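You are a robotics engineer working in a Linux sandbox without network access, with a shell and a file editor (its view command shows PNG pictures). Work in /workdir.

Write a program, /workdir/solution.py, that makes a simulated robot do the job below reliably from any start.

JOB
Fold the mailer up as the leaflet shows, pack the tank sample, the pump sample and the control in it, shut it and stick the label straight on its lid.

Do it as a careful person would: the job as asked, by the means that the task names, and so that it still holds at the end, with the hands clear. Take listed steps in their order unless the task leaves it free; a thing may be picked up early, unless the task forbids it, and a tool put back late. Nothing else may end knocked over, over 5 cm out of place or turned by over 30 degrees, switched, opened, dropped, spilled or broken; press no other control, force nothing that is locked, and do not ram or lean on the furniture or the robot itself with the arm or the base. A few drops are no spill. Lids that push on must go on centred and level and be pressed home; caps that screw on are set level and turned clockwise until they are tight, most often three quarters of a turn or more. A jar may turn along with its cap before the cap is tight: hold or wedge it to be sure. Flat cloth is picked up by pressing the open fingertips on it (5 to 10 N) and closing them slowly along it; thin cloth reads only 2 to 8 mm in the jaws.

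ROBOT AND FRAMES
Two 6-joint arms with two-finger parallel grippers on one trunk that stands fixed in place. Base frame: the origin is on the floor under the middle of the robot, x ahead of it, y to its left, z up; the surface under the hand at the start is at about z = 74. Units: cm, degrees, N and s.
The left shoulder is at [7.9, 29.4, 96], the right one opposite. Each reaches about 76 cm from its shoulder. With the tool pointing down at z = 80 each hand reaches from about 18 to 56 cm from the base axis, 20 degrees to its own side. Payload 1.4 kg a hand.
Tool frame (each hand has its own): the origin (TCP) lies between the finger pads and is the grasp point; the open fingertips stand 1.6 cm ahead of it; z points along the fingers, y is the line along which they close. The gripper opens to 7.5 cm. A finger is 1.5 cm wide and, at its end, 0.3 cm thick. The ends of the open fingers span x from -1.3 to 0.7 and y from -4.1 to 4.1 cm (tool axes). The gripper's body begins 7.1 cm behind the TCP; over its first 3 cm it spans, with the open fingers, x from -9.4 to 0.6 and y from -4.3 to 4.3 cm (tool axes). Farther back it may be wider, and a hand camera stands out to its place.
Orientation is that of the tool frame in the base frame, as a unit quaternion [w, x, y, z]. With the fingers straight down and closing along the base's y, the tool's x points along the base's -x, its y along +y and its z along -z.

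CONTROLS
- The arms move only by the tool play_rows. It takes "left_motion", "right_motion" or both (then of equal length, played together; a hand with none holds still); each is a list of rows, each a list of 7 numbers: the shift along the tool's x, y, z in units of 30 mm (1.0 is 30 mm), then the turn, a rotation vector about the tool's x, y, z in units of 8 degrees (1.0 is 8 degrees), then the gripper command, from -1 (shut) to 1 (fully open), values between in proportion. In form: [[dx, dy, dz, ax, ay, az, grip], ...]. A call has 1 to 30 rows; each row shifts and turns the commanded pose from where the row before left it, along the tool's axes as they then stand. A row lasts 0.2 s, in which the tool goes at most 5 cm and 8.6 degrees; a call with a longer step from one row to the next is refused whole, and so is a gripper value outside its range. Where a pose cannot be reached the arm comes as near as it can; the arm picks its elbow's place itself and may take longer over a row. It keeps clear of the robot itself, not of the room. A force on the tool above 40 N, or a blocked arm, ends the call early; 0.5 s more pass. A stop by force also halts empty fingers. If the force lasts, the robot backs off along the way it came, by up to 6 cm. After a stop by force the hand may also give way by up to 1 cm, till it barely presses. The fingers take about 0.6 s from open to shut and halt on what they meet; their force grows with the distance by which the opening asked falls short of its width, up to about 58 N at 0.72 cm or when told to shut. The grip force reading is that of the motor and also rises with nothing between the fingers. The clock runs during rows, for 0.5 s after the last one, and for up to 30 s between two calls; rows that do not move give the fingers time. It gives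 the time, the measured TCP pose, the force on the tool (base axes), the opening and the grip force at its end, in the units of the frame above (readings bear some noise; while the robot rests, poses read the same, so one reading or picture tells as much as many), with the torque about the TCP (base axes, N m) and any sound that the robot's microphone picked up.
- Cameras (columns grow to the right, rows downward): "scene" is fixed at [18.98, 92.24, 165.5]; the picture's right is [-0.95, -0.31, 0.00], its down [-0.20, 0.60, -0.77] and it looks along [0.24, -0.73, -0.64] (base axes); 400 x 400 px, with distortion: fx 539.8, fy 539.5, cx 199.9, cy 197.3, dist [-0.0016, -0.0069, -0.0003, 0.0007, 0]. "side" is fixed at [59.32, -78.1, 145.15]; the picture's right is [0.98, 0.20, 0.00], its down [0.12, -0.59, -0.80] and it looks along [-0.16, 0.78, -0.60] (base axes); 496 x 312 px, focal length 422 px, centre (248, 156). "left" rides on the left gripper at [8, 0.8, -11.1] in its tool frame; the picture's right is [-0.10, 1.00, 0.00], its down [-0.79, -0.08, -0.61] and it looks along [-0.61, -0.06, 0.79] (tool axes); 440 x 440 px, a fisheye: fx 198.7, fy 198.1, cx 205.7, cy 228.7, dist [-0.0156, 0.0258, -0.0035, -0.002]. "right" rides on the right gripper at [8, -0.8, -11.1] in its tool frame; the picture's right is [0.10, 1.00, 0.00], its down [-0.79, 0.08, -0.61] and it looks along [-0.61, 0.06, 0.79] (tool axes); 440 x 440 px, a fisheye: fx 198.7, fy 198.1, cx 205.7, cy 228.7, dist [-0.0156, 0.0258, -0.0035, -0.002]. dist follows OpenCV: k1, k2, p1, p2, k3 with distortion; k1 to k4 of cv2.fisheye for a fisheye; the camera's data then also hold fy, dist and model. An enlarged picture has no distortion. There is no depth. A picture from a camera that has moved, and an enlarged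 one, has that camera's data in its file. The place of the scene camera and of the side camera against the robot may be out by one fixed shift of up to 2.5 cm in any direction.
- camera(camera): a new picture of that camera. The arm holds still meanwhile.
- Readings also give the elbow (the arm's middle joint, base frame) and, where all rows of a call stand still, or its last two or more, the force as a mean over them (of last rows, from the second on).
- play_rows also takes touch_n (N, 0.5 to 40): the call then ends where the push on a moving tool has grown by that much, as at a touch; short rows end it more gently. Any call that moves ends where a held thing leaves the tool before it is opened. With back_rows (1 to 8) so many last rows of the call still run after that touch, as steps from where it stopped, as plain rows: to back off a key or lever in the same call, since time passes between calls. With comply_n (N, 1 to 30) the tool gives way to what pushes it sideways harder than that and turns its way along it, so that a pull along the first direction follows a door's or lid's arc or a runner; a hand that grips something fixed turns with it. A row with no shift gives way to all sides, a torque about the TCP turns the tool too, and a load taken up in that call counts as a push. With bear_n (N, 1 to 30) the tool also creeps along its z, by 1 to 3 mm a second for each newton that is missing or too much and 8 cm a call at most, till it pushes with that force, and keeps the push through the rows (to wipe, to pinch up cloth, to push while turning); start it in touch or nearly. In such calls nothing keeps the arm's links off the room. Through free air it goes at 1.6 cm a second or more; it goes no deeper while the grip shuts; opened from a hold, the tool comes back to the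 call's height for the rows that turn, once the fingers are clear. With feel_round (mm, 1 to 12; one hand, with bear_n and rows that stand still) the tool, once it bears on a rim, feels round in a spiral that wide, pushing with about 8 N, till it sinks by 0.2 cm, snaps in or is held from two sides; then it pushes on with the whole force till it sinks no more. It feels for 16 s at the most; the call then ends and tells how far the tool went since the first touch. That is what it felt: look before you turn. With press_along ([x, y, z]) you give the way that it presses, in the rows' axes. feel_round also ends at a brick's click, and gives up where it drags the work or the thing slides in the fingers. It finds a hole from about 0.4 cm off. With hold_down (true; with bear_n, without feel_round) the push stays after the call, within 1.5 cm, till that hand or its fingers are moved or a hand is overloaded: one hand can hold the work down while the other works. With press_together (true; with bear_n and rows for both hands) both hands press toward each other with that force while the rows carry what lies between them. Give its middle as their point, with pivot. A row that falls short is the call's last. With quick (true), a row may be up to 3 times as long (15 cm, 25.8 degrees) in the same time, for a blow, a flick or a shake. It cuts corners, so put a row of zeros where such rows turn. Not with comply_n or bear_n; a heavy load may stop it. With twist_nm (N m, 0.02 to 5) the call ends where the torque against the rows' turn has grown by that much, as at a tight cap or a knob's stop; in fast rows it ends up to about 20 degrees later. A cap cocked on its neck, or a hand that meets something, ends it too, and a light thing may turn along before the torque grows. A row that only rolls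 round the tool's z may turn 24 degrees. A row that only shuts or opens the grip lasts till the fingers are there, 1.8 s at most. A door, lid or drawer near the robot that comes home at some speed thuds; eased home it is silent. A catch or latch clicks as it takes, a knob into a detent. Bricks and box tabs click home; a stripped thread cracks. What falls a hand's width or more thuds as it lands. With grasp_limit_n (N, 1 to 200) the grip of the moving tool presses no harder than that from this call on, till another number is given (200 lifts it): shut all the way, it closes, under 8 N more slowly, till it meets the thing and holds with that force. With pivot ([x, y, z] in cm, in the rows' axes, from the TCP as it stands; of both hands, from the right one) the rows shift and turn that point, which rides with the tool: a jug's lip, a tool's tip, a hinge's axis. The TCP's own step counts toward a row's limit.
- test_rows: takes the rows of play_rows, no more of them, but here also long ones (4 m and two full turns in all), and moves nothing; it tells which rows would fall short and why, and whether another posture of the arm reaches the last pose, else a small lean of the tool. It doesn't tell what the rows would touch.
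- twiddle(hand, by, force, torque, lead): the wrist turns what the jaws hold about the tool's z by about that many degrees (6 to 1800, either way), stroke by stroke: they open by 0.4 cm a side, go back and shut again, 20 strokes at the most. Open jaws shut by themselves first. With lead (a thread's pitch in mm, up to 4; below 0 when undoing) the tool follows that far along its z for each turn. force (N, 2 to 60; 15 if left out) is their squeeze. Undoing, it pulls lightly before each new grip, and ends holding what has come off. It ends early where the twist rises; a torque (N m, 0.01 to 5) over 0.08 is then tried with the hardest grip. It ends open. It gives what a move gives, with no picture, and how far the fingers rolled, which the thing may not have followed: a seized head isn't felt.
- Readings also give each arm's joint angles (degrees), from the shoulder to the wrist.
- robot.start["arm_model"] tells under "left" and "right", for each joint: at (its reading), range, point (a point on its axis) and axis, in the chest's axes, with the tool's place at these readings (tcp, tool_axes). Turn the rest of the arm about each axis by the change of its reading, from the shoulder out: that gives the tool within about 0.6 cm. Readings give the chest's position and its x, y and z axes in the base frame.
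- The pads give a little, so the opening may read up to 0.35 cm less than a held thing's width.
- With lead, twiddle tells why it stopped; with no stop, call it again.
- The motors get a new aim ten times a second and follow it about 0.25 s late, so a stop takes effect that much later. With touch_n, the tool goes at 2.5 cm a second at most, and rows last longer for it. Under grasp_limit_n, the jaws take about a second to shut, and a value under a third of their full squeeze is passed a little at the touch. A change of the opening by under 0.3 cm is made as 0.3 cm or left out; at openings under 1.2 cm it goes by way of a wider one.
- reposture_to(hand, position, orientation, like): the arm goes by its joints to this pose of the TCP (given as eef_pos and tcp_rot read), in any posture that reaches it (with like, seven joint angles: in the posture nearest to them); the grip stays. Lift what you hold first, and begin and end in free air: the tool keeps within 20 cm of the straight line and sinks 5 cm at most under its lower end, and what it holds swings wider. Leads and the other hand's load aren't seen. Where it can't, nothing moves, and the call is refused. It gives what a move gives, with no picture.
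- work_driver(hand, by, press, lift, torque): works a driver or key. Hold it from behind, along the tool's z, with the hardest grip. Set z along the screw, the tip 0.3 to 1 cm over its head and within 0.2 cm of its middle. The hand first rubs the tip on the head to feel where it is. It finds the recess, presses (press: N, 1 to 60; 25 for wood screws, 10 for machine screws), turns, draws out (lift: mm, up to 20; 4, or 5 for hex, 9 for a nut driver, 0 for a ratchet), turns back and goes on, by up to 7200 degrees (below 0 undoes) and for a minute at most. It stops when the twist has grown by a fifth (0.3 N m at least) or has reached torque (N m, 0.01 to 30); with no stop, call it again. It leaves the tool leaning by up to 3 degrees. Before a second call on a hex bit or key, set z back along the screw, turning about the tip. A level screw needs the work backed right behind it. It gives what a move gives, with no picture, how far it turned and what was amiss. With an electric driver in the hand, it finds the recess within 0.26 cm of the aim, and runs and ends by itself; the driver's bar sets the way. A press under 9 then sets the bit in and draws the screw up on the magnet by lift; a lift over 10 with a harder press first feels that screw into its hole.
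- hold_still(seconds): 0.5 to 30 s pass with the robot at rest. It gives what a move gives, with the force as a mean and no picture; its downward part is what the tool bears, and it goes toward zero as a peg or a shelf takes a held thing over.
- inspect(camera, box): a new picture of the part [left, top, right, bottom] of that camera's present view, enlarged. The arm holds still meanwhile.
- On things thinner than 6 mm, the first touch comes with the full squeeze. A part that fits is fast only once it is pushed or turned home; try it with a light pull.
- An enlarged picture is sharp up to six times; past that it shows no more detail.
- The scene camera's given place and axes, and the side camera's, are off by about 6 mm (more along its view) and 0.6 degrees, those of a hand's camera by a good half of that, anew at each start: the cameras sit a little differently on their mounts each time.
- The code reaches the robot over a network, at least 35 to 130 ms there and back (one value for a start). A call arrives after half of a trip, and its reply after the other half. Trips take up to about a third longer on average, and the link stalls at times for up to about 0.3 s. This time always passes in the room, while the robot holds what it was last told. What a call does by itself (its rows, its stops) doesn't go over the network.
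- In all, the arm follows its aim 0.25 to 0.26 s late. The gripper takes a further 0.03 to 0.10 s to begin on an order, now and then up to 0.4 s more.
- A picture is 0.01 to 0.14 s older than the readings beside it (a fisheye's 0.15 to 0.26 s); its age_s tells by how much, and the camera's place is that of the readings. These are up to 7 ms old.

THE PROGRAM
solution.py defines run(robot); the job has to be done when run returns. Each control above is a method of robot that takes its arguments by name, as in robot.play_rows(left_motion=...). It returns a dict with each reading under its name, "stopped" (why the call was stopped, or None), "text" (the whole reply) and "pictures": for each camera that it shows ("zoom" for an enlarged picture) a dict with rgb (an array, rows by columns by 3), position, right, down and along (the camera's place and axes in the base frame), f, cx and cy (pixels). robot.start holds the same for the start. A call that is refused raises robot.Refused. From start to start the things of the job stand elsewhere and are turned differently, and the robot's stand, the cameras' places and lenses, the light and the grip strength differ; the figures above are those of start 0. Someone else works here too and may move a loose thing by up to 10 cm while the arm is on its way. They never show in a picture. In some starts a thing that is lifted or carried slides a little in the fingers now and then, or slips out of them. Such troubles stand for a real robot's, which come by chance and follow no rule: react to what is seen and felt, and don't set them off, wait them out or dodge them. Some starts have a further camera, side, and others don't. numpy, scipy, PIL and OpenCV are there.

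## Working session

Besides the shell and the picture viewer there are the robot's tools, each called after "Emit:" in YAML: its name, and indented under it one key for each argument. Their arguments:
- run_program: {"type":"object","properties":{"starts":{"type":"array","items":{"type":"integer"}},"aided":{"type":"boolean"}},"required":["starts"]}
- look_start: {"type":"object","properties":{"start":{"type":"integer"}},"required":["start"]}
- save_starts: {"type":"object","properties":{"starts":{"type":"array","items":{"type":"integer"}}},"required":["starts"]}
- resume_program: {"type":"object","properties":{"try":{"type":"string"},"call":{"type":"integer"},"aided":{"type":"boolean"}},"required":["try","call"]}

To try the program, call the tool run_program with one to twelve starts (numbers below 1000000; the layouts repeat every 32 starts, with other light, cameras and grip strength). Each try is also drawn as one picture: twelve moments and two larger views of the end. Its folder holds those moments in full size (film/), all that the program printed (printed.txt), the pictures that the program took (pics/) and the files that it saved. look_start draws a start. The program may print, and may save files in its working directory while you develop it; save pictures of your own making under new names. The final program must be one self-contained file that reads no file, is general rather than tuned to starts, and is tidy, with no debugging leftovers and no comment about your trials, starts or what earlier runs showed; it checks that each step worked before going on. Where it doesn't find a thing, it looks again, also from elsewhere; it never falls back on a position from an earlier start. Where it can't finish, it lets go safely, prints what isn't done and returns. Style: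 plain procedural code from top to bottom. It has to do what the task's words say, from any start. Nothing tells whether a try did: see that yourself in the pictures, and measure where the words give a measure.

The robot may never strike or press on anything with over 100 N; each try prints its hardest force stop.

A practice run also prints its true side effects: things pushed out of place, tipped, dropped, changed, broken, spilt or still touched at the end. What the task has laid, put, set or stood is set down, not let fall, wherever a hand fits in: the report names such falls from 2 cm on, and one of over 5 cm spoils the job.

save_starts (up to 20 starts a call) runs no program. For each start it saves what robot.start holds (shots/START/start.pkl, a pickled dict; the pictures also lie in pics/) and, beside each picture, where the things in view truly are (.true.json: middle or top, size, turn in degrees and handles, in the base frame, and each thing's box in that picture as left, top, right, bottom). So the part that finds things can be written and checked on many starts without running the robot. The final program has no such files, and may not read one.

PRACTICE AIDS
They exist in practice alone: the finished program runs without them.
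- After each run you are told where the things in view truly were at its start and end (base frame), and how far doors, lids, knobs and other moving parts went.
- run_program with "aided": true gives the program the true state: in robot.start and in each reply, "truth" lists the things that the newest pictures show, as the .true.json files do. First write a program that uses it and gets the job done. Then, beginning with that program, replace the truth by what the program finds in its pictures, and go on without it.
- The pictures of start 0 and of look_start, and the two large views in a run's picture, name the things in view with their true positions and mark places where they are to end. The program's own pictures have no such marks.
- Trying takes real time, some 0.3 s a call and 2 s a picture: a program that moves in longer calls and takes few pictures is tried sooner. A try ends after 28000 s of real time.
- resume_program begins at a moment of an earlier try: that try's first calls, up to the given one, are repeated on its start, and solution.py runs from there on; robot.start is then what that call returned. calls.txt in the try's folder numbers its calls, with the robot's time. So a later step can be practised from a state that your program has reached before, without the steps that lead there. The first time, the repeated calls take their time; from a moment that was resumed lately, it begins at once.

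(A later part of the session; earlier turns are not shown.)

```bash
cd /workdir; cat src/d_mailer.py src/d_room.py src/d_sight.py
```

```text
# ---------------------------------------------------------------- the mailer's panels

def both_sides(half):
    return half + [(-x, y) for x, y in half[::-1]]


# Each panel on the flat blank: what it hangs on, a point of its crease, the way outward from it, and its outline.
PANELS = {'base': (None, (0, 0), (0, 0), both_sides([(8.79, -5.15), (8.79, 5.15)])),
          'front': ('base', (0, -5.15), (0, -1), both_sides([(8.5, -10.87), (8.5, -5.15)])),
          'back': ('base', (0, 5.15), (0, 1), both_sides([(8.5, 5.15), (8.5, 10.95)])),
          'lid': ('back', (0, 10.95), (0, 1), both_sides([(7.7, 10.95), (7.7, 20.9)])),
          'tuck': ('lid', (0, 20.9), (0, 1), both_sides([(7.27, 20.9), (7.27, 23.7), (7.1, 24.55), (6.62, 25.28),
                                                         (5.9, 25.76), (5.07, 25.93)]))}
for side_name, s_ in (('right', 1), ('left', -1)):
    for name_, parent_, hinge_, outline_ in (
            ('front ear', 'front', (8.48, -8), [(8.48, -10.7), (10.67, -10.53), (13.2, -9.07), (13.2, -5.78), (8.48, -5.45)]),
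            ('back ear', 'back', (8.48, 8), [(8.48, 5.45), (13.2, 5.78), (13.2, 9.07), (10.67, 10.53), (8.48, 10.7)]),
            ('outer', 'base', (8.79, 0), [(8.79, -5.25), (14.6, -5.25), (14.6, 5.25), (8.79, 5.25)]),
            ('top', side_name + ' outer', (14.6, 0), [(14.6, -4.9), (15.24, -4.85), (15.24, 4.85), (14.6, 4.9)]),
            ('inner', side_name + ' top', (15.24, 0), [(15.24, -4.82), (20.88, -4.53), (20.88, 4.53), (15.24, 4.82)]),
            ('wing', 'lid', (7.64, 16), [(7.64, 11.2), (8.9, 11.45), (9.95, 12.1), (11.0, 13.1), (11.9, 14.25),
                                         (12.6, 15.35), (12.6, 18.41), (7.64, 20.25)])):
        PANELS[side_name + ' ' + name_] = (parent_, (s_ * hinge_[0], hinge_[1]), (s_, 0), [(s_ * x, y) for x, y in outline_][::s_])
ACROSS = {'right': 1, 'left': -1}
SPRING = 20


def panel_frame(name, folds=None, base=None):
    """Origin and axes that take a point of the flat blank (z from the card's middle) to where it is on a panel."""
    parent, hinge, outward, _ = PANELS[name]
    if parent is None:
        origin, axes = frame_of(K['pose']) if base is None else base
        return origin + axes[:, 2] * CARD / 2, axes
    origin, axes = panel_frame(parent, folds, base)
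    angle = folds[name] if folds and name in folds else K['folds'].get(name, 0.0)
    fold, hinge = spin((outward[1], -outward[0], 0), angle), vec(*hinge, 0)
    return origin + axes @ (hinge - fold @ hinge), axes @ fold


def panel_frames(pose, folds):
    """The frames of all panels at once."""
    origin, axes = frame_of(pose)
    frames = {'base': (origin + UP * CARD / 2, axes)}
    for name, (parent, hinge, outward, _) in list(PANELS.items())[1:]:
        (origin, axes), hinge = frames[parent], vec(*hinge, 0)
        fold = turn(vec(outward[1], -outward[0], 0) * np.radians(folds.get(name, 0.0)))
        frames[name] = origin + axes @ (hinge - fold @ hinge), axes @ fold
    return frames


def on_panel(name, x, y, z=0.0, folds=None, base=None):
    origin, axes = panel_frame(name, folds, base)
    return origin + axes @ vec(x, y, z)


def place(x, y, z):
    """A point given in the mailer's frame."""
    origin, axes = frame_of(K['pose'])
    return origin + axes @ vec(x, y, z)


def way(x, y, z):
    """A direction given in the mailer's frame."""
    return frame_of(K['pose'])[1] @ vec(x, y, z)


def tip_at(point, R, opening=SHUT, finger=0, depth=1.6):
    """The stop at which a fingertip (finger 1 or -1 by its side along the tool's y, 0 for the middle) is at a point."""
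    return point - R @ vec(0, finger * opening / 2, depth), R, opening


# ---------------------------------------------------------------- room to move

# A finger and the rest of the hand as balls (x, y, z, radius) in the tool frame.
FINGER_BALLS = np.array([(0, 0.1, 1.0, 0.7), (-0.5, 0.2, -0.2, 1.1), (-1.1, 0.3, -1.6, 1.7), (-0.6, 0.8, -3.6, 1.5),
                         (-3.2, 0.3, -3.7, 1.7), (-0.7, 1.3, -5.7, 1.7), (-3.5, 0.7, -5.9, 1.7), (-6, 0.4, -6, 1.5)])
HAND_BALLS = np.array([(x, y, -8.6, 2.2) for x in (-7.6, -4.4, -1.2) for y in (-2.8, 0, 2.8)]
                      + [(-4.4, 0, z, 3.5) for z in (-12.5, -15.5, -18.5)] + [(2, 0, -13.3, 1.3), (5, 0, -12.3, 1.3), (8, 0, -11.3, 2.2)])
TRUNK = (vec(0, 0, TABLE), np.eye(3), vec(-20, -70, -20), vec(17, 70, 10))
JAR_RADIUS, JAR_HEIGHT, FEEDER_HEIGHT = 1.8, 3.4, 7.5


def hand_balls(p, R, opening):
    finger = FINGER_BALLS + (0, opening / 2, 0, 0)
    balls = np.vstack([finger, finger * (1, -1, 1, 1), HAND_BALLS])
    return np.column_stack([p + balls[:, :3] @ R.T, balls[:, 3]])


def arm_balls(hand, q, opening, first=2):
    """The hand and the arm's links from a joint on, as balls."""
    a, A, points, _ = forward(hand, q)
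    links = np.vstack([np.linspace(points[j], points[j + 1], 7 if j < 3 else 3) for j in range(first, 5)])
    return np.vstack([hand_balls(*true_pose(hand, a, A, q), opening), np.column_stack([links, np.full(len(links), 4.3)])])


def jar_block(spot):
    return vec(*spot[:2], TABLE), np.eye(3), vec(-JAR_RADIUS, -JAR_RADIUS, 0), vec(JAR_RADIUS, JAR_RADIUS, JAR_HEIGHT)


def feeder_block():
    return (*frame_of(K['label']), vec(-6, -4, 0), vec(6, 10.3, FEEDER_HEIGHT))


def standing_things():
    """The feeder and the jars that stand on the table, as blocks: origin, axes, lowest and highest corner."""
    return [jar_block(spot) for spot in K['jars'].values()] + ([] if K['label'] is None else [feeder_block()])


def mailer_blocks():
    return [(*frame, vec(*np.min(PANELS[name][3], 0), -0.2), vec(*np.max(PANELS[name][3], 0), 0.2))
            for name, frame in panel_frames(K['pose'], K['folds']).items()]


def gap(balls, blocks):
    """The least distance from balls to blocks."""
    origin, axes, low, high = (np.array(part) for part in zip(*blocks))
    local = np.einsum('bnk,bkj->bnj', balls[None, :, :3] - origin[:, None], axes)
    beyond = np.maximum(np.maximum(low[:, None] - local, local - high[:, None]), 0)
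    return (np.linalg.norm(beyond, axis=2) - balls[:, 3]).min()


def gap_between(balls, others):
    return (np.linalg.norm(balls[:, None, :3] - others[None, :, :3], axis=2) - balls[:, 3:] - others[:, 3]).min()


def travel(hand, stop, *further, hanging=0.0, **options):
    """Take a hand to a stop round whatever is in the way, and on through further stops. Something may hang from its tips."""
    blocks = standing_things() + mailer_blocks() + [TRUNK]
    other = arm_balls(OTHER[hand], reading(OTHER[hand])[2], width(OTHER[hand]))
    opening = K['opening'][hand]
    wide = max(opening, stop[2] or 0)

    def room(q):
        balls = arm_balls(hand, q, wide)
        if hanging:
            p, R = true_pose(hand, *forward(hand, q)[:2], q)
            balls = np.vstack([balls, np.r_[p + R[:, 2] * hanging, hanging]])
        return min(gap(balls, blocks), (balls[:, 2] - balls[:, 3]).min() - TABLE, gap_between(balls, other) - 1.5)

    def squeeze(postures):
        """By how much a way through postures comes too near to anything, but for what its ends force on it."""
        steps = np.vstack([np.linspace(a, b, int(np.abs(b - a).max() / 0.07) + 2) for a, b in zip(postures, postures[1:])])
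        rooms, along = np.array([room(q) for q in steps]), np.r_[0, np.cumsum(np.abs(np.diff(steps, axis=0)).max(1))]
        return (np.minimum(np.minimum(rooms[0] + 5 * along, rooms[-1] + 5 * (along[-1] - along)), 3.0) - rooms).max()

    (a, A), (b, B, _) = K['goal'][hand], stop
    leave = {'': [], 'back': [(a - 7 * A[:, 2], A)], 'up': [(a + 7 * UP, A)], 'high': [(a - 4 * A[:, 2] + 13 * UP, A)]}
    enter = {'': [], 'back': [(b - 7 * B[:, 2], B)], 'up': [(b + 7 * UP, B)], 'high': [(b - 4 * B[:, 2] + 13 * UP, B)]}
    leave, enter = ({key: [posture(hand, *via) for via in vias] for key, vias in ends.items()} for ends in (leave, enter))
    ways = [first + last for first in leave.values() for last in enter.values()]
    ways = sorted(ways, key=len) + [first + [posture(hand, *parking(hand)[:2])] + last for first in leave.values() for last in enter.values()]
    start, (end, miss), best = K['command'][hand][2], posture(hand, b, B), (np.inf, None)
    if miss > 0.5:
        raise Trouble(f'the {hand} hand cannot reach where it has to go')
    for vias in ways:
        if best[0] > 0.4 and all(miss < 0.5 for _, miss in vias):
            postures = [start] + [q for q, _ in vias] + [end]
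            best = min(best, (squeeze(postures), postures), key=lambda way_: way_[0])
    if best[0] > 1.0:
        print('   squeeze', hand, round(best[0], 1))
    steps = [q for a, b in zip(best[1], best[1][1:]) for q in np.linspace(a, b, int(np.abs(b - a).max() / 0.13) + 2)[1:]]
    stops = [(*true_pose(hand, *forward(hand, q)[:2], q), opening if 2 * k < len(steps) else stop[2]) for k, q in enumerate(steps[:-1])]
    return follow(hand, stops + [stop, *further], **{'speed': 4, **options})


# ---------------------------------------------------------------- seeing the folded mailer

def rim(outline, spacing):
    """Points along a panel's outline, each with the way along it and the way outward."""
    corners, rows = np.array(outline, float), []
    for a, b in zip(corners, np.roll(corners, -1, 0)):
        d, count = unit(b - a), int(np.linalg.norm(b - a) / spacing) + 1
        out = vec(d[1], -d[0]) * np.sign(vec(d[1], -d[0]) @ (a - corners.mean(0)))
        rows += [[(*(a + (b - a) * k / count), 0), (*d, 0), (*out, 0)] for k in range(count)]
    return np.array(rows)


COARSE_RIMS = {name: rim(panel[3], 2.5)[:, 0] for name, panel in PANELS.items()}
FINE_RIMS = {name: rim(panel[3], 0.5) for name, panel in PANELS.items()}


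def face_toward(view, origin, axes):
    """The origin of that face of a panel which a camera sees."""
    return origin + axes[:, 2] * CARD / 2 * np.sign((view['p'] - origin) @ axes[:, 2])


def silhouette(view, frames):
    mask = np.zeros(view['rgb'].shape[:2], np.uint8)
    rims = [face_toward(view, origin, axes) + COARSE_RIMS[name] @ axes.T for name, (origin, axes) in frames.items()]
    pixels = np.int32(np.clip(project(view, np.vstack(rims)), -2000, 2000) * 16)
    for part in np.split(pixels, np.cumsum([len(points) for points in rims])[:-1]):
        cv2.fillPoly(mask, [part], 1, shift=4)
    return mask


def unhidden(view, blocks=()):
    """The pixels of a view that neither the arms nor the given blocks cover."""
    h, w = view['rgb'].shape[:2]
    mask = in_picture(view, np.mgrid[:w, :h].T.reshape(-1, 2)).reshape(h, w).astype(np.uint8)
    for *centre, radius in view['arms']:
        ray = centre - view['p']
        distance = np.linalg.norm(ray)
        if distance > radius + 2 and ray @ view['R'][:, 2] > 0.1 * distance:
            u, v = unit(cross(ray, view['R'][:, 0] + 0.1)), unit(cross(ray, cross(ray, view['R'][:, 0] + 0.1)))
            ring = [centre + (radius + 0.02 + 0.005 * distance) * (u * cos(a) + v * sin(a)) for a in range(0, 360, 36)]
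            cv2.fillPoly(mask, [np.int32(np.clip(project(view, ring), -2000, 2000))], 0)
    for origin, axes, low, high in blocks:
        corners = origin + np.array(np.meshgrid(*zip(low - 0.4, high + 0.4))).reshape(3, -1).T @ axes.T
        if ((corners - view['p']) @ view['R'][:, 2]).min() > 0:
            cv2.fillConvexPoly(mask, cv2.convexHull(np.int32(np.clip(project(view, corners), -2000, 2000))), 0)
    return mask


def tint_of(rgb):
    f = cv2.GaussianBlur(rgb.astype(np.float32), (0, 0), 0.7)
    return (f[..., 2] - f[..., 0]) / (f[..., 2] + f[..., 0] + 20)


def prepared(view):
    """A view with what the fit needs. Its score is the area (cm2) of a pixel, counted for blue card and against all else."""
    free, tint = unhidden(view, standing_things()), tint_of(view['rgb'])
    near = (cv2.dilate(silhouette(view, panel_frames(K['pose'], K['folds'])), np.ones((61, 61))) > 0) & (free > 0)
    plain = tint[near & (tint < 0.17)]
    limit = np.clip(np.median(plain) if len(plain) else 0, -0.1, 0.08) * 0.55 + 0.16
    size = np.linalg.norm(place(0, 0, 3) - view['p']) / view['f'][0]
    return dict(view, free=free, blue=blueness(view['rgb']), card=np.clip((tint - limit) / 0.07, -1, 1), size=size,
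                score=np.clip((tint - limit) / 0.07, -1, 1) * free * np.float32(size ** 2))


def overlap(views, frames):
    return sum(float(view['score'][silhouette(view, frames) > 0].sum()) for view in views)


def edge_marks(view, frames, reach):
    """Points of the panels on the silhouette's edge, and where the picture shows that edge."""
    mask, marks = silhouette(view, frames), []
    for name, (origin, axes) in frames.items():
        local = FINE_RIMS[name][:, 0] + FINE_RIMS[name][:, 1] * 0.1 + (face_toward(view, origin, axes) - origin) @ axes
        u, n = picture_normals(view, origin + local @ axes.T, FINE_RIMS[name][:, 1] @ axes.T, FINE_RIMS[name][:, 2] @ axes.T)
        edge = in_picture(view, u) & (sample(mask, u + 1.8 * n) + sample(mask, u + 4 * n) == 0) & (sample(mask, u - 3 * n) > 0)
        if edge.any():
            found, fall, _ = find_steps(view['blue'], u[edge], n[edge], reach)
            good = (fall > 6) & (sample(view['card'], found - 2.5 * n[edge]) > 0.3) & (sample(view['card'], found + 3 * n[edge]) < 0)
            good &= sample(view['free'], found + 2 * n[edge]) * sample(view['free'], found - n[edge]) > 0
            marks.append((view, name, local[edge][good], found[good], n[edge][good]))
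    return marks


def fit_mailer(views, doubts, shift_doubt=0.6):
    """Fit the mailer's pose and the angles of some creases (name: doubt in degrees) to views.

    Returns the share of the expected blue that the views show, and what doubt is left of each value."""
    views, names = [prepared(view) for view in views], list(doubts)
    guess = np.r_[K['pose'], [K['folds'].get(name, 0.0) for name in names]]
    spread = np.r_[shift_doubt, shift_doubt, 4 * shift_doubt, [doubts[name] for name in names]]

    def frames_at(x):
        return panel_frames(x[:3], {**K['folds'], **dict(zip(names, x[3:]))})

    def worth(x):
        return overlap(views, frames_at(x)) - 0.6 * (((x - guess) / spread) ** 2).sum()

    def misfit(x, marks):
        frames = frames_at(x)
        return np.concatenate([((project(view, frames[name][0] + local @ frames[name][1].T) - found) * n).sum(1) * view['size'] / 0.3
                               for view, name, local, found, n in marks] + [(x - guess) / spread * 0.5])

    x = guess.copy()
    for trials in (np.linspace(-2.5, 2.5, 11), np.linspace(-1, 1, 7), np.linspace(-0.3, 0.3, 5)):
        for step in np.diag(spread):
            x = max((x + k * step for k in trials), key=worth)
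    for reach in (0.7, 0.45, 0.3):
        marks = [mark for view in views for mark in edge_marks(view, frames_at(x), float(np.clip(round(reach / view['size']), 2, 9)))]
        fit = least_squares(misfit, x, args=(marks,), loss='cauchy', f_scale=0.6, x_scale=spread, diff_step=None, max_nfev=8)
        x = fit.x
    K['pose'] = x[:3]
    K['folds'].update(zip(names, x[3:]))
    masks = [silhouette(view, frames_at(x)) > 0 for view in views]
    shown = sum((view['score'][mask] > 0).sum() for view, mask in zip(views, masks))
    left = np.sqrt(np.diag(np.linalg.inv(fit.jac.T @ fit.jac + np.diag(0.75 / spread ** 2))))
    return shown / max(1, sum(view['free'][mask].sum() for view, mask in zip(views, masks))), dict(zip(['x', 'y', 'yaw'] + names, left))
```

```bash
cd /workdir; cat src/e_fold.py src/f_lid.py dev.py
```

```text
# ---------------------------------------------------------------- folding

# Rows for which a crease is kept folded, so that it takes its set.
DWELL = 24


def lerp(a, b, count):
    return [tuple(np.add(a, np.subtract(b, a) * k / count)) for k in range(1, count + 1)]


def pry_front_wall(hand):
    """One fingertip pins the base, the other one takes the wall's edge and lifts it by rocking the hand."""
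    start, x = K['folds'].get('front', 0.0), 3.5 * ACROSS[hand]
    inset = min(2.0, 7.1 - 5.72 * cos(start))
    pin = place(x, inset - 5.15, CARD)

    def rocked(degrees):
        return tool(way(0, -sin(degrees - 2.3), -cos(degrees - 2.3)), way(ACROSS[hand], 0, 0))

    def edge(fold):
        return vec(inset + 5.72 * cos(fold), 5.72 * sin(fold))

    def bearing(fold):
        return np.degrees(np.arctan2(*edge(fold)[::-1]))

    finger = 1 if rocked(0)[:, 1] @ way(0, 1, 0) > 0 else -1
    follow(hand, [tip_at(pin + 5 * UP, rocked(0), OPEN, finger), tip_at(pin + 1.5 * UP, rocked(0), OPEN, finger)])
    follow(hand, [tip_at(pin + 0.7 * UP, rocked(0), OPEN, finger)], speed=0.4)
    settle(hand)
    K['contact'][hand] = vec(0, finger * (1.5 if start < 4 else 3.5), 1.6)
    follow(hand, [tip_at(pin, rocked(0), OPEN, finger)] * 2, speed=0.4, push=-16 * UP)
    follow(hand, [(*tip_at(pin, rocked(0), edge(start)[0], finger)[:2], 0)], grasp_limit_n=12, rest=1)
    K['contact'][hand] = vec(0, finger * 3.3, 1.6)
    stops = []
    for fold in np.linspace(start, start + (24 if start < 4 else 46), 7)[1:]:
        rock = bearing(fold) - bearing(start)
        stops.append((*tip_at(pin, rocked(rock), edge(fold) @ vec(cos(rock), sin(rock)), finger)[:2], 0))
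    sh('shut',hand,finger)
    follow(hand, stops, push=-26 * UP, turning=4)
    sh('rocked',hand,finger);angles()
    follow(hand, [tip_at(pin, rocked(rock), width(hand), finger)], push=-3 * UP, grasp_limit_n=200)
    follow(hand, [tip_at(pin + 0.3 * UP, rocked(rock), OPEN, finger), tip_at(pin + 8 * UP, rocked(rock / 2), OPEN, finger)], push=0)
    K['contact'][hand] = vec(0, 0, 1.6)


def wall_grip(hand, x, fold, lean=0.0, opening=0, height=4.0, base=None):
    """The stop at which a hand holds the front wall from above, leaning outward."""
    origin, axes = panel_frame('front', {'front': fold}, base)
    side = ACROSS[hand]
    return origin + axes @ vec(x, -5.15 - height, 0), axes @ tool((-side * sin(lean), cos(lean), 0), (side, 0, 0)), opening


def leaning(hand, outward, forward=0.0, camera=(0, -1, 0)):
    """Tool axes with the hand leaning out to its own side and the fingers pointing toward the lid by so many degrees."""
    return tool(way(-ACROSS[hand] * np.tan(np.radians(outward)), np.tan(np.radians(forward)), -1), way(*camera))


def hold_down(hand, x, y, R, force=18):
    spot = place(x, y, CARD)
    follow(hand, [tip_at(spot + 8 * UP, R), tip_at(spot + UP, R)])
    follow(hand, [tip_at(spot, R)], speed=0.5)
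    shift(hand, 0, push=-force * UP)


def let_up(hand, height=9):
    shift(hand, 0.3 * UP, push=0)
    shift(hand, height * UP)


def take_wall(hand, x, lean, fold):
    """Take the front wall by its faces, from above."""
    p, R, _ = wall_grip(hand, x, fold, lean, height=3.6)
    up = panel_frame('front', {'front': fold})[1] @ vec(0, -1, 0)
    follow(hand, [(p + 4.5 * up + 5 * UP, R, 3.5), (p + 4.5 * up, R, 3.5)])
    follow(hand, [(p + 0.5 * up, R, 3.5)], speed=1.5)
    settle(hand)
    follow(hand, [(p, R, 3.5), (p, R, 0)], rest=2)


def note_grip(hand):
    """Keep where the holding hand is in the mailer's frame. Under a push the arm gives a little more than it reads."""
    (origin, axes), (p, R) = frame_of(K['pose']), where(hand)
    K['grip'] = axes.T @ (p - 0.06 * K['push'][hand][:3] - origin), axes.T @ R


def carrying(base):
    """The stop at which the holding hand has the mailer's base at a frame."""
    origin, axes = base
    return origin + axes @ K['grip'][0], axes @ K['grip'][1], 0


def aloft(pose, height, roll, pitch=0.0):
    """The base's frame when it is lifted, rolled left side up and pitched about its front crease."""
    origin, axes = frame_of(pose)
    rolled = axes @ spin((0, 1, 0), roll)
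    pitched = rolled @ spin((1, 0, 0), pitch)
    return origin + height * UP + (rolled - pitched) @ vec(0, -5.15, 0), pitched


def back_grip(fold, base, opening=0, out=0.0):
    """The stop at which the left hand has the back wall's corner between its fingers, from the side."""
    origin, axes = panel_frame('back', {'back': fold}, base)
    R = axes @ tool((cos(28), -sin(28), 0), (0, -1, 0))
    return origin + axes @ vec(-7.7, 10, 0) - out * R[:, 2], R, opening


def side_tool(hand, lean, tilt=21.0, base=None):
    """Tool axes with the jaws closing across the mailer, the hand leaning out to its own side and toward the front."""
    axes = frame_of(K['pose'])[1] if base is None else base[1]
    return axes @ tool((-ACROSS[hand] * sin(lean) * cos(tilt), sin(tilt), -cos(lean) * cos(tilt)), (0, -1, 0))


def lifted(hand, part):
    """The base's frame when it is so far on the way up, with the hand's side higher."""
    return aloft(K['pose'], 8 * part, -10 * part * ACROSS[hand])


def side_stop(hand, lift, outer, over, a, b, lean=None, opening=None, gap=0.0):
    """The stop at which the fingertips lie on the inner and the outer side wall, a and b from the strip between them."""
    side, base = ACROSS[hand], lifted(hand, lift)
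    folds = {hand + ' outer': outer, hand + ' top': over / 2, hand + ' inner': over / 2}
    upper = on_panel(hand + ' inner', side * (15.24 + a), 0, -CARD / 2 - gap, folds, base)
    chord = (upper - on_panel(hand + ' outer', side * (14.6 - b), 0, -CARD / 2, folds, base)) @ base[1]
    lean = np.degrees(np.arctan2(chord[2], -side * chord[0])) if lean is None else lean
    R = side_tool(hand, lean, np.interp(over, (20, 110), (21, 33)), base)
    finger = 1 if R[:, 1] @ base[1] @ vec(-side * cos(lean), 0, sin(lean)) > 0 else -1
    return tip_at(upper, R, np.linalg.norm(chord) if opening is None else opening, finger)


def upright_tool(hand, outward, forward=0.0):
    """Tool axes with the jaws closing from front to back and the camera on the hand's own side."""
    return leaning(hand, outward, forward, (ACROSS[hand], 0, 0))


def raise_walls(site):
    """Tip the blank up by its front wall, take the back wall from the side and fold it well over. That hand keeps its hold."""
    def both(x, yaw, front, back, roll, height, opening=0, out=0):
        base = aloft(site + (x, 0, yaw), height, roll)
        return wall_grip('right', 5, front, 20, 0, 3.6, base), back_grip(back, base, opening, out)

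    def together(steps, **options):
        stops = [both(*step) for step in steps]
        assert play({'right': [s[0] for s in stops], 'left': [s[1] for s in stops]}, **options)

    take_wall('right', 5, 20, K['folds']['front'] + 8)
    tipped, nearly, down = (-3, 31, 68, 0, 26, 6.6), (-1, 10, 75, 50, 10, 2.6), (0, 0, 75, 80, 0, 0)
    assert follow('right', [wall_grip('right', 5, 68, 20, 0, 3.6)] + [both(-3, 31, 68, 0, roll, height)[0] for roll, height in ((0, 0.5), (2, 2), (12, 4.3), (26, 6.6))], speed=1.5, turning=4, rest=1)
    settle('right')
    shift('right', 0)
    p, R, _ = both(*tipped, 5, 8.5)[1]
    assert follow('left', by_joints('left', (p + 6 * UP, R, 5)) + [(p, R, 5)])
    together([(*tipped, 5, 0)], speed=2)
    together([(*tipped, 0, 0)], rest=2)
    assert width('left') > 0.1
    together(lerp(tipped, nearly, 4) + lerp(nearly, down, 3), speed=2, turning=6, rest=1)
    K['pose'], base = site, frame_of(site)
    p, R, _ = both(*down)[0]
    follow('right', [(p, R, 3), (p, R, 3), (p - 6 * R[:, 2], R, 3), (p - 6 * R[:, 2] + way(14, 0, 3), R, 3)])
    assert follow('left', [back_grip(fold, base) for fold in (95, 115, 130)], push=5 * way(0, -0.5, -1), turning=6, rest=DWELL)
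    follow('left', [back_grip(fold, base) for fold in (115, 100, 88)], push=-8 * UP, turning=6)


# Points on the lower part of a finger, from its pad outward, in the tool frame.
FINGER_END = np.array([(x, y, 1.6 - up) for up in np.arange(0, 4.1, 0.25) for x, y in (
    (0.65, 0), (-0.55 - 0.86 * up, 0), (0.65, 0.2 + 0.186 * up + 0.24 * max(up - 2.85, 0)), (-0.55 - 0.86 * up, 0.2 + 0.07 * up))])


def touching(name, x, y, R, folds, fingers=(1, -1)):
    """Where the fingertips are when the given fingers, with their tips over a point of a panel, just touch its outside."""
    origin, axes = panel_frame(name, folds)
    tip = origin + axes @ vec(x, y, 0)
    points = (tip + np.vstack([FINGER_END * (1, f, 1) - (0, 0, 1.6) for f in fingers]) @ R.T - origin) @ axes
    outline = np.float32(PANELS[name][3])
    depth = max(z for u, v, z in points if cv2.pointPolygonTest(outline, (u, v), False) >= 0)
    return tip - (depth + CARD / 2) * axes[:, 2]


def sweep(hand, name, stop_at, fold, end, most, rest=0):
    """Push a flap round its crease, no faster than the soft arm follows, while the holding hand takes up the push."""
    other, outward = OTHER[hand], PANELS[name][2]
    crease = panel_frame(name)[1] @ vec(outward[1], -outward[0], 0)
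    for step in range(int((end - fold) / 10) + 4):
        behind = 15 * lag(hand)[:3] @ panel_frame(name, {name: fold})[1][:, 2]
        if fold == end and behind < 5:
            break
        ahead = min(np.clip(24 - behind, 5, 18), end - fold)
        fold = min(fold + ahead + 1e-6, end)
        stop, push = stop_at(fold), needed_push(hand, most * np.interp(fold, (70, 110), (0.4, 1)))
        push[:3] = spin(crease, ahead) @ push[:3]
        level, arm = push[:3] * (1, 1, 0), (stop[0] - K['goal'][other][0]) / 100
        brace = np.r_[K['push'][other][2] * UP - 0.5 * level, -0.5 * cross(arm, level)[2] * UP]
        assert play({hand: [stop], other: [(*K['goal'][other], None)]}, push={hand: push, other: brace}, speed=0.8)
        K.get('verbose') and print('    sw',round(fold),np.round(push[:3]@frame_of(K['pose'])[1],1),np.round(-lag(hand)[:3]@frame_of(K['pose'])[1],1),np.round(-lag(other)[:3]@frame_of(K['pose'])[1],1))
    if rest:
        shift(hand, 0, rest=rest)


def ease_off(hand, stops, speed=1.0):
    """Let a flap come back slowly along stops."""
    other = OTHER[hand]
    play({hand: stops, other: [(*K['goal'][other], None)] * len(stops)}, push={hand: 0, other: K['push'][other][2] * UP}, speed=speed)


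def crease_front_wall(hand, most=158):
    """Press the front wall down onto the base with the shut fingers, so that it will stand upright by itself."""
    def stop(fold):
        R = upright_tool(hand, 15, np.interp(fold, (90, 150), (24, 12)))
        return tip_at(touching('front', 2 * ACROSS[hand], -9.7, R, {'front': fold}), R)

    start = K['folds']['front'] - 15
    p, R, _ = stop(start)
    assert follow(hand, by_joints(hand, (p - 5 * R[:, 2], R, SHUT)) + [(p, R, SHUT)], speed=3)
    sweep(hand, 'front', stop, start, most, 24, DWELL);look(hand);st('pressed',False)
    ease_off(hand, [stop(fold) for fold in (140, 120, 100, 90, 80, 70)])
    shift(hand, -5 * K['goal'][hand][1][:, 2])


def back_ear_stop(hand, fold):
    name, R = hand + ' back ear', side_tool(hand, 45, np.interp(fold, (30, 140), (6, 39)))
    return tip_at(touching(name, ACROSS[hand] * 12.1, 7.4, R, {name: fold, 'back': 88}), R)


def front_ear_stop(hand, fold, backing):
    """The rear finger is low on the ear, so that the wall stays up. Past 50 degrees the other one goes in front of the wall."""
    name, R = hand + ' front ear', upright_tool(hand, np.interp(fold, (0, 30, 90, 140), (36, 45, 45, 31)), np.interp(fold, (50, 100), (20, 0)))
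    rear = 1 if R[:, 1] @ way(0, 1, 0) > 0 else -1
    tip = touching(name, ACROSS[hand] * np.interp(fold, (20, 80, 140), (12.4, 11.2, 11.7)), -6.8, R, {name: fold, 'front': 87}, (rear,))
    return tip_at(tip, R, max(SHUT, (tip - place(0, -backing, 0)) @ way(0, 1, 0) * np.interp(fold, (75, 100), (0, 1))), rear)


def fold_back_ear(hand, most=148):
    """Sweep the ear round with the shut fingers till it lies near its wall, and hold it there a moment."""
    start = K['folds'].get(hand + ' back ear', 0) - 25
    p, R, _ = back_ear_stop(hand, start)
    assert follow(hand, by_joints(hand, (p - 6 * R[:, 2] + 2 * UP, R, SHUT)) + [(p - 4 * R[:, 2], R, SHUT), (p, R, SHUT)], speed=3)
    sweep(hand, hand + ' back ear', lambda fold: back_ear_stop(hand, fold), start, most, 8, DWELL)
    look(hand);st('ear',False)
    p, R, _ = back_ear_stop(hand, 62)
    ease_off(hand, [back_ear_stop(hand, fold) for fold in (135, 115, 95, 78, 62)])
    follow(hand, [(p - 6 * R[:, 2], R, SHUT)])


def fold_front_ear(hand, most=146):
    """Sweep the ear round with one finger and pinch it toward its wall, which that stands upright."""
    start = K['folds'].get(hand + ' front ear', 0) - 35
    p, R, wide = front_ear_stop(hand, start, 7)
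    assert follow(hand, by_joints(hand, (p - 6 * R[:, 2] + 2 * UP, R, wide)) + [(p - 4 * R[:, 2], R, wide), (p, R, wide)], speed=3)
    assert follow(hand, [front_ear_stop(hand, fold, 7) for fold in np.linspace(start, 50, 5)[1:]], speed=1, push=way(-ACROSS[hand], 0.5, 0))
    assert follow(hand, [front_ear_stop(hand, fold, 7) for fold in (62, 75, 88, 100)], speed=1, push=2 * way(-ACROSS[hand], 0, 0), rest=1)
    assert follow(hand, [front_ear_stop(hand, *step) for step in lerp((100, 7), (most, 5.2), 4)], speed=0.7, rest=DWELL, push=1.5 * way(-ACROSS[hand], 0, 0))
    look(hand);st('ear',False)
    follow(hand, [front_ear_stop(hand, *step) for step in lerp((most, 5.2), (110, 5.2), 2) + lerp((110, 5.2), (100, 7), 3)], speed=0.4, push=0)
    p, R, wide = front_ear_stop(hand, 100, 7)
    p = p + way(2 * ACROSS[hand], 0, 0)
    follow(hand, [(p, R, wide), (p - 8 * R[:, 2], R, wide)])


def raise_side(hand):
    """Lift the mailer, get the upper finger under the side's flat strip and set the mailer down, so that the strip folds up."""
    other = OTHER[hand]
    under, touch = (1, 0, 0, 3.6, 0, 60, 5, 3.0), (0.7, 10, 6, 3.8, 0, 58, 5, 0.2)
    half, level = (0.3, 42, 12, 4, 0, 55, 5, 0.2), (0, 65, 12, 4, 0, 53, 5, 0.2)
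    p, R, _ = side_stop(hand, 1, 0, 0, 8, 0, 60, 5, 3.0)
    assert follow(hand, by_joints(hand, (p + 5 * UP, R, 5)))
    follow(other, [carrying(aloft(K['pose'], 1.5, 0)), carrying(lifted(hand, 1))], push=0, turning=3, speed=1.5, rest=1)
    follow(hand, [(p, R, 5)], speed=2);look(hand);st('lifted',False)
    follow(hand, [side_stop(hand, *under)], speed=2)
    steps = lerp(under, touch, 2) + lerp(touch, half, 3) + lerp(half, level, 2)
    assert play({hand: [side_stop(hand, *step) for step in steps], other: [carrying(lifted(hand, step[0])) for step in steps]}, speed=1.2)
    shift(other, 0, push=-10 * UP);look(hand);st('level',False)


def roll_over(hand):
    """Stand the side wall up, turn its inner half over with the upper finger and squeeze the two halves together."""
    side = ACROSS[hand]
    follow(hand, [side_stop(hand, 0, fold, 10, 4, 0, 54, 5, 0.2) for fold in (77, 88)], speed=1.2, push=2 * way(-side, 0, 0))
    for a, b in (((10, 55), (50, 52)), ((50, 52), (90, 45))):
< truncated lines 280-373 >
...60, 120), (15.0, 14.3)), R, {name: fold, 'lid': lid},
                   np.interp(fold, (0, 60, 110, 145), (0, 1.8, 1.8, 0)))


def take_wing(hand):
    """Sweep a wing round with the front finger and pinch it onto the lid, which gives this hand a hold of the lid."""
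    start = K['folds'].get(hand + ' wing', 0) - 25
    p, R, _ = wing_pinch(hand, start)
    assert follow(hand, by_joints(hand, (p - 7 * R[:, 2], R, SHUT)) + [(p - 3 * R[:, 2], R, SHUT), (p, R, SHUT)], speed=3)
    sweep(hand, hand + ' wing', lambda fold: wing_pinch(hand, fold), start, 112, 7);look(hand);st('112',False)
    other = OTHER[hand]
    play({hand: [wing_pinch(hand, fold) for fold in (128, 145, 160)], other: [(*K['goal'][other], None)] * 3}, speed=0.5,
         push={hand: way(-2 * ACROSS[hand], 0, 0), other: -5 * UP}, rest=1);look(hand);st('160',False)
    follow(hand, [(*wing_pinch(hand, 174)[:2], 0)], push=0, speed=0.5, rest=3);look(hand);st('flat',False)
    shift(hand, 0, push=-5 * UP)


def tuck_grip(hand, fold, opening, out=0.0):
    origin, axes = panel_frame('tuck', {'tuck': fold})
    R = axes @ tool((-ACROSS[hand] * sin(30), -cos(30), 0), (ACROSS[hand], 0, 0))
    return tip_at(origin + axes @ vec(0, 22.3 + out, 0), R, opening)


def break_tuck(hand):
    """A crease is stiff till it has been folded once. Take the tuck flap alone and bend it forward."""
    shift(hand, 0, push=0)
    set_jaws(hand, 2)
    follow(hand, [tuck_grip(hand, 0, 2), tuck_grip(hand, 0, 0)], rest=2)
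    assert follow(hand, [tuck_grip(hand, fold, 0) for fold in (15, 30, 45, 60)], turning=5, rest=12);look(OTHER[hand]);st('bent',False)
    follow(hand, [tuck_grip(hand, 45, 0), tuck_grip(hand, 33, 0), tuck_grip(hand, 33, 3), tuck_grip(hand, 33, 3), tuck_grip(hand, 33, 3, 6)], speed=2)


def ridge_stop(hand, lid, tuck, spare=0.0):
    R = upright_tool(hand, 28, lid - LID_TILT)
    return astride('tuck', 0, 24.7, R, {'lid': lid, 'tuck': tuck}, spare)


LID_TILT = 30


def tilt_lid(hand):
    follow(hand, [(*wing_pinch(hand, 174, lid)[:2], 0) for lid in (10, 20, LID_TILT)], push=-5 * UP, turning=4, rest=1)


def take_ridge(hand):
    """With the lid tilted by the other hand, sweep the tuck flap over with the front finger and stay astride of it."""
    def stop(tuck):
        return ridge_stop(hand, K['folds']['lid'], tuck, np.interp(tuck, (-20, 20, 90, 118), (0, 2.5, 2, 0)))

    start = K['folds']['tuck'] - 25
    p, R, wide = stop(start)
    assert follow(hand, by_joints(hand, (p + 6 * UP, R, wide)) + [(p, R, wide)], speed=3)
    sweep(hand, 'tuck', stop, start, 118, 9);look(hand);st('118',False)
    save('astride')


def free_wing(hand):
    play({each: [(*K['goal'][each], None)] for each in HANDS}, push={hand: -3 * UP, OTHER[hand]: -7 * UP}, rest=1);look(hand);st('balanced',False)
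    follow(hand, [wing_pinch(hand, fold, K['folds']['lid']) for fold in (160, 145, 128, 112, 96, 80)], push=0, speed=0.6)
    shift(hand, -7 * K['goal'][hand][1][:, 2]);look(hand);st('freed',False)
    save('half')


def stand_behind(hand):
    """Set the shut fingers on the table behind the mailer, as a stop for it."""
    R = side_tool(hand, 52, -5)
    stops = [tip_at(place(x * ACROSS[hand], y, z), R) for x, y, z in ((12, 9, 7), (2, 7.6, 1.5), (1, 6.4, 0.7), (1, 6.0, 0.2))]
    assert follow(hand, by_joints(hand, stops[0]) + stops[1:2], speed=3)
    follow(hand, stops[2:3], speed=0.8)
    settle(hand)
    follow(hand, stops[3:], speed=0.4)
    shift(hand, 0, push=-16 * UP)


def tuck_in(hand, tuck=130):
    """Bring the lid down with the tuck flap held in, let the flap go behind the front wall and press the lid home."""
    other, pose = OTHER[hand], K['pose']
    shift(hand, 0, push=-2.5 * UP)
    for lid in (31, 38, 45, 52, 59, 65, 70):
        back = way(0, np.interp(lid, (30, 55), (0, 2.5)), 0)
        K['pose'] = pose + np.r_[way(0, max(0, -lag(other)[:3] @ way(0, 1, 0)), 0)[:2], 0]
        play({hand: [ridge_stop(hand, lid, tuck)], other: [(*K['goal'][other], None)]}, speed=0.6, turning=4,
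             push={hand: back - 2.5 * UP, other: -1.5 * back - 14 * UP});st(str(lid))
    p, R, wide = ridge_stop(hand, 70, tuck)
    rear = 1 if R[:, 1] @ way(0, 1, 0) > 0 else -1
    origin, axes = panel_frame('lid', {'lid': 70})
    along = (p + R @ vec(0, rear * wide / 2, 1.6) - origin) @ axes[:, 1]

    def press(lid, forward, opening):
        R = upright_tool(hand, 28, forward)
        return tip_at(touching('lid', 0, along, R, {'lid': lid}, (rear,)), R, opening, rear)

    play({hand: [press(71, 36, wide + 0.6), press(73, 25, wide + 1.4), press(76, 12, 6.5)], other: [(*K['goal'][other], None)] * 3},
         speed=0.4, turning=3, rest=1, push={hand: -4 * UP, other: -12 * UP});st('76')
    follow(hand, [press(lid, 12, 6.5) for lid in (83, 90)], speed=0.6, push=-10 * UP, rest=DWELL);st('90')
    shift(hand, 0, push=0)
    shift(hand, 3 * UP, speed=0.6)
    shift(hand, way(0, -3, 10))
# development helpers: loads the src files into this namespace
import glob,pickle,time,json,os
for _f in sorted(glob.glob('/workdir/src/*.py')): exec(compile(open(_f).read(),_f,'exec'))
np.set_printoptions(precision=2,suppress=True,linewidth=180)
TRUTH={};N=[0]
_call=call
def call(name,**a):
    r=_call(name,**a);N[0]+=1
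    for t in r.get('truth',[]) or []: TRUTH[t['name']]=dict(t,n=N[0])
    if 'text' in r and name not in('camera','inspect'):
        ex=[l for l in r['text'].split('\n') if not (l.split(':')[0] in ('t','chest position','chest axes') or l.startswith(('left_','right_')) or 'joints allow' in l or l.startswith('stops so far'))]
        if ex: print('   !',N[0],' | '.join(ex)[:260])
    return r
def save(name):
    pickle.dump(({k:v for k,v in K.items() if k!='robot'},TRUTH,N[0]),open('/workdir/st/%s.pkl'%name,'wb'));print('saved',name,'at call',N[0])
def load(robot,name):
    k,t,n=pickle.load(open('/workdir/st/%s.pkl'%name,'rb'));K.clear();K.update(k);K['robot']=robot;K.setdefault('folds',{});K.setdefault('clicks',0);K.setdefault('trim',{h:np.zeros(3) for h in HANDS});K.setdefault('contact',{h:vec(0,0,1.6) for h in HANDS});K.setdefault('push',{h:np.zeros(3) for h in HANDS});K['push']={h:np.r_[v,np.zeros(3)][:6] for h,v in K['push'].items()};TRUTH.update(t);N[0]=n
def truth_pose():
    t=TRUTH['mailer'];return vec(*t['centre'][:2],t['yaw'])
def angles():
    t=TRUTH['mailer'];last=max(x['n'] for x in TRUTH.values())
    print('   T#%d'%N[0],t['centre'],t['yaw'],t['tilt'],' '.join('%s%s=%.0f'%('' if x['n']==last else '~',x['name'][7:].replace('right ','R').replace('left ','L').replace(' wall','').replace(' ',''),x['now']) for x in TRUTH.values() if 'now' in x and abs(x['now'])>0.9 and not (K.get('brief') and not any(w in x['name'] for w in ('lid','tuck')))))
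def show(tag,h,tip=(0,0,1.6)):
    p,R=where(h);g,G=K['goal'][h];o,M=frame_of(K['pose'])
    print('#%d %s %s t=%.0f tip=%s lag=%s/%.1f F=%s w=%.2f'%(N[0],tag,h,K['last']['t'],M.T@(p+R@vec(*tip)-o),M.T@(p-g),angle_between(R,G),M.T@K['last'][h+'_wrist_force'],width(h)))
def loadpic(f):
    f=f.replace('.png','').replace('.json',''); c=json.load(open(f+'.json'))
    c['rgb']=cv2.imread(f+'.png')[:,:,::-1].copy(); return c
def zoom(c,P,size):
    k=K['fixviews'][c]; u=project(k,np.asarray(P,float))[0]; s=size/2*k['f'][0]/np.linalg.norm(P-k['p']);H,W=k['rgb'].shape[:2]
    return call('inspect',camera=c,box=[int(max(0,u[0]-s)),int(max(0,u[1]-s)),int(min(W,u[0]+s)),int(min(H,u[1]+s))])['pictures']['zoom']
def tsync(c='scene',size=45):
    """pose from the truth (dev only), through a zoom of a fixed camera"""
    zoom(c,place(0,3,4),size)
    K['pose']=truth_pose()+K['toff'];angles()
def tip(h,f=0):
    p,R=where(h);o,M=frame_of(K['pose']);return M.T@(p+R@vec(0,f*width(h)/2,1.6)-o)
def sh(t,h,f=0):
    p,R=where(h);g,G=K['goal'][h];o,M=frame_of(K['pose'])
    print('#%d %s %s tip=%s lag=%s/%.1f F=%s w=%.2f/%.0fN'%(N[0],t,h[0],tip(h,f),M.T@(p-g),angle_between(R,G),np.round(M.T@K['last'][h+'_wrist_force']),width(h),K['last'][h+'_gripper_force']))

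TN={'front':'front wall','back':'back wall','lid':'lid','tuck':'tuck flap'}
for _s in ('left','right'):
    TN.update({_s+' front ear':_s+' front ear',_s+' back ear':_s+' back ear',_s+' outer':_s+' outer wall',_s+' top':_s+' wall top',_s+' inner':_s+' inner wall',_s+' wing':_s+' lid wing'})
def tfold():
    for k,v in TN.items():
        if 'mailer '+v in TRUTH: K['folds'][k]=TRUTH['mailer '+v]['now']
def ts(show=True):
    """pose and folds from the newest truth"""
    t=TRUTH['mailer'];K['pose']=truth_pose()+K['toff'];tfold()
    if show: angles()
_tsync=tsync
def tsync(c='scene',size=45):
    _tsync(c,size);tfold()
# gripper as points in the tool frame
def _hull(V,n=7):
    V=np.array(V,float);out=[V]
    for i in range(len(V)):
        for j in range(i): out.append(V[i]+(V[j]-V[i])*np.linspace(0,1,2+int(np.linalg.norm(V[j]-V[i])/0.6))[1:-1,None])
    return np.vstack(out)
_F=np.vstack([_hull([(0.65,0,1.6),(-0.55,0,1.6),(0.65,0.2,1.6),(-0.55,0.2,1.6),(0.65,0.73,-1.25),(0.65,0,-1.25),(-3,0,-1.25),(-3,0.4,-1.25)]),
    _hull([(0.65,0.73,-1.25),(0.65,0,-1.25),(-3,0,-1.25),(-3,0.4,-1.25),(0.7,2.6,-5.6),(0.7,0,-7),(0.7,2.6,-7),(-8,0,-7),(-8,1.0,-7)])])
_B=_hull([(x,y,z) for x in(-9.4,0.6) for y in(-4.4,4.4) for z in(-7.1,-10)])
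_W=np.array([(-4.4+3.2*cos(a),3.2*sin(a),z) for a in range(0,360,20) for z in np.arange(-10,-25,-0.8)])
_C=np.vstack([vec(8,0,-11.4)+1.5*np.array([unit(v) for v in np.random.default_rng(0).normal(size=(60,3))]),_hull([(8,0,-11.4),(-1.5,0,-14.5)])])
def grip_points(stop):
    p,R,w=stop
    return {k:p+v@R.T for k,v in dict(fp=_F+(0,w/2,0),fm=(_F+(0,w/2,0))*(1,-1,1),body=_B,wrist=_W,cam=_C).items()}
def clear(stop,folds=None,base=None,limit=0.6):
    """which parts come nearer than limit to which panels"""
    out=[]
    for k,P in grip_points(stop).items():
        d=P[:,2].min()-TABLE
        if d<limit: out.append('%s-table %.1f'%(k,d))
        for n in PANELS:
            o,M=panel_frame(n,folds,base);Q=(P-o)@M;poly=np.array(PANELS[n][3],float)
            e=np.roll(poly,-1,0)-poly;nn=np.column_stack([e[:,1],-e[:,0]])/np.linalg.norm(e,axis=1)[:,None]
            if ((poly.mean(0)-poly)*nn).sum(1).max()>0: nn=-nn
            d2=(Q[:,:2]@nn.T-(poly*nn).sum(1)).max(1);dz=np.abs(Q[:,2])-0.15
            d=np.hypot(np.maximum(d2,0),np.maximum(dz,0)).min()
            if d<limit: out.append('%s-%s %.1f'%(k,n,d))
    return out
def tryrows(paths):
    """test_rows on stops; returns the text"""
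    a={}
    for h,st in paths.items():
        p,R,q=K['command'][h];rows=[]
        for s in st:
            b,B,q,_=reading_for(h,s[0],s[1],q)
            rows.append([*(R.T@(b-p)/3).tolist(),*(np.degrees(rotvec(R.T@B))/8).tolist(),float((s[2] if s[2] is not None else 7.5)/7.5*2-1)]);p,R=b,B
        a[h+'_motion']=rows
    try: return _call('test_rows',**a)['text']
    except K['robot'].Refused as e: return 'refused '+str(e)
def arm_points(h,p,R,w=1.0):
    """sample points of the arm (nominal), with part index"""
    foot=K['arm'][h]['point'][0]
    q0=np.radians([-SIDE[h]*np.degrees(np.arctan2(p[1]-foot[1],p[0]-foot[0])),35,100,30,90,0])
    a,A,q,miss=reading_for(h,p,R,q0);_,_,P,X=forward(h,q)
    L=lambda u,v,n:u+(v-u)*np.linspace(0,1,n)[:,None]
    T=lambda *v:a+A@vec(*v)
    parts=[L(P[2],P[3],8),L(P[3],P[4],3),L(P[4],P[5],3),L(T(-4.4,0,-13),T(-4.4,0,-10),2),
      np.array([T(x,y,-8.6) for x in(-8,-4.4,-0.8) for y in(-3,0,3)]),np.array([T(-1.2,s*(w/2+0.7),-4) for s in(1,-1)]+[T(-4.5,s*(w/2+0.4),-5) for s in(1,-1)]),
      np.array([T(0,s*w/2,0.6) for s in(1,-1)]),L(T(8,0.8*SIDE[h],-11.3),T(2,0,-13),3)]
    return np.vstack(parts),np.concatenate([[i]*len(x) for i,x in enumerate(parts)]),miss,q
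_RAD=np.array([4.2,2.9,4.5,4.6,0,0,0,0.7])
def apart(a,b):
    """(planner's margin, true gap between the grippers) for a left and a right stop"""
    A,ia,_,_=arm_points('left',*a[:2]);B,ib,_,_=arm_points('right',*b[:2])
    from scipy.spatial import cKDTree
    P=np.vstack(list(grip_points(a).values()));Q=np.vstack(list(grip_points(b).values()))
    return round((np.linalg.norm(A[:,None]-B[None],axis=2)-_RAD[ia][:,None]-_RAD[ib][None]).min(),1),round(cKDTree(P).query(Q)[0].min(),1)
def trunk(h,s):
    P,i,_,_=arm_points(h,*s[:2]);return round((np.linalg.norm(np.maximum(np.abs(P-vec(0,0,74))-vec(17.7,70,11),0),axis=1)-_RAD[i])[i>=1].min(),1)
def joints(h,s): return np.round(np.degrees(arm_points(h,*s[:2])[3]))

def st(t='',pic=True,size=44,c='scene',at=None):
    if pic: zoom(c,place(0,2,6) if at is None else at,size)
    angles()
    print('   ',t,*['%s lag=%s/%.1f w=%.2f push=%s'%(h[0],np.round(-lag(h)[:3],1),np.degrees(np.linalg.norm(lag(h)[3:])),width(h),np.round(K['push'][h],1)) for h in HANDS if np.abs(K['push'][h]).max()>0 or np.linalg.norm(lag(h)[:3])>0.4 or width(h)<7])
def lerp(a,b,n): return [tuple(np.array(a)+(np.array(b)-np.array(a))*k/n) for k in range(1,n+1)]
np.set_printoptions(precision=2,suppress=True,linewidth=180,formatter={'float':lambda x:'%g'%round(x+0.0,2)})
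def armclear(h,s,folds=None,base=None):
    """least distance from the forearm's and wrist's axes to the panels"""
    P,i,_,_=arm_points(h,*s[:2]);P=P[i<=2];best=(99,'')
    for n in PANELS:
        o,M=panel_frame(n,folds,base);Q=(P-o)@M;poly=np.array(PANELS[n][3],float)
        d=np.hypot(np.linalg.norm(np.maximum(np.maximum(poly.min(0)-Q[:,:2],Q[:,:2]-poly.max(0)),0),axis=1),Q[:,2]).min()
        best=min(best,(round(float(d),1),n))
    return best
_POLY={}
for _n in PANELS:
    _p=np.array(PANELS[_n][3],float);_e=np.roll(_p,-1,0)-_p;_nn=np.column_stack([_e[:,1],-_e[:,0]])/np.linalg.norm(_e,axis=1)[:,None]
    if ((_p.mean(0)-_p)*_nn).sum(1).max()>0: _nn=-_nn
    _POLY[_n]=(_nn,(_p*_nn).sum(1))
def pdist(P,n,folds=None,base=None):
    o,M=panel_frame(n,folds,base);Q=(P-o)@M;nn,c=_POLY[n]
    return np.hypot(np.maximum((Q[:,:2]@nn.T-c).max(1),0),np.maximum(np.abs(Q[:,2])-0.15,0))
def gaps(stop,folds=None,base=None,tipzone=1.8,skip=()):
    """least distances (without the fingertips): to panels, with the name, and the lowest point's height"""
    P=np.vstack(list(grip_points(stop).values()));P=P[(P-stop[0])@stop[1][:,2]<1.6-tipzone]
    d=min((round(float(pdist(P,n,folds,base).min()),1),n) for n in PANELS if n not in skip)
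    Q=P[(P-stop[0])@stop[1][:,2]<-4]
    return d,round(float(Q[:,2].min()-TABLE),1)
def lean_tool(hand,out,front,spin_,base=None):
    axes=frame_of(K['pose'])[1] if base is None else base[1];s=ACROSS[hand]
    R=tool((-s*sin(out)*cos(front),sin(front),-cos(out)*cos(front)),(0,-1,0))
    return axes@R@spin(UP,s*spin_)

def refit(*cams):
    for c in cams:
        if c in HANDS: look(c)
        else: zoom(c,place(0,2,6),44)
    ts()

_look=look
def look(c):
    v=_look(c)
    if 'mailer' in TRUTH and K.get('pose') is not None:
        pickle.dump(dict(view=v,truth=dict(TRUTH),n=N[0],toff=K.get('toff'),pose=K['pose'],folds=dict(K['folds']),tools={h:(*where(h),width(h)) for h in HANDS}),open('/workdir/views/%s_%03d_%s.pkl'%(os.path.basename(os.getcwd())[:3],N[0],c),'wb'))
    return v
```

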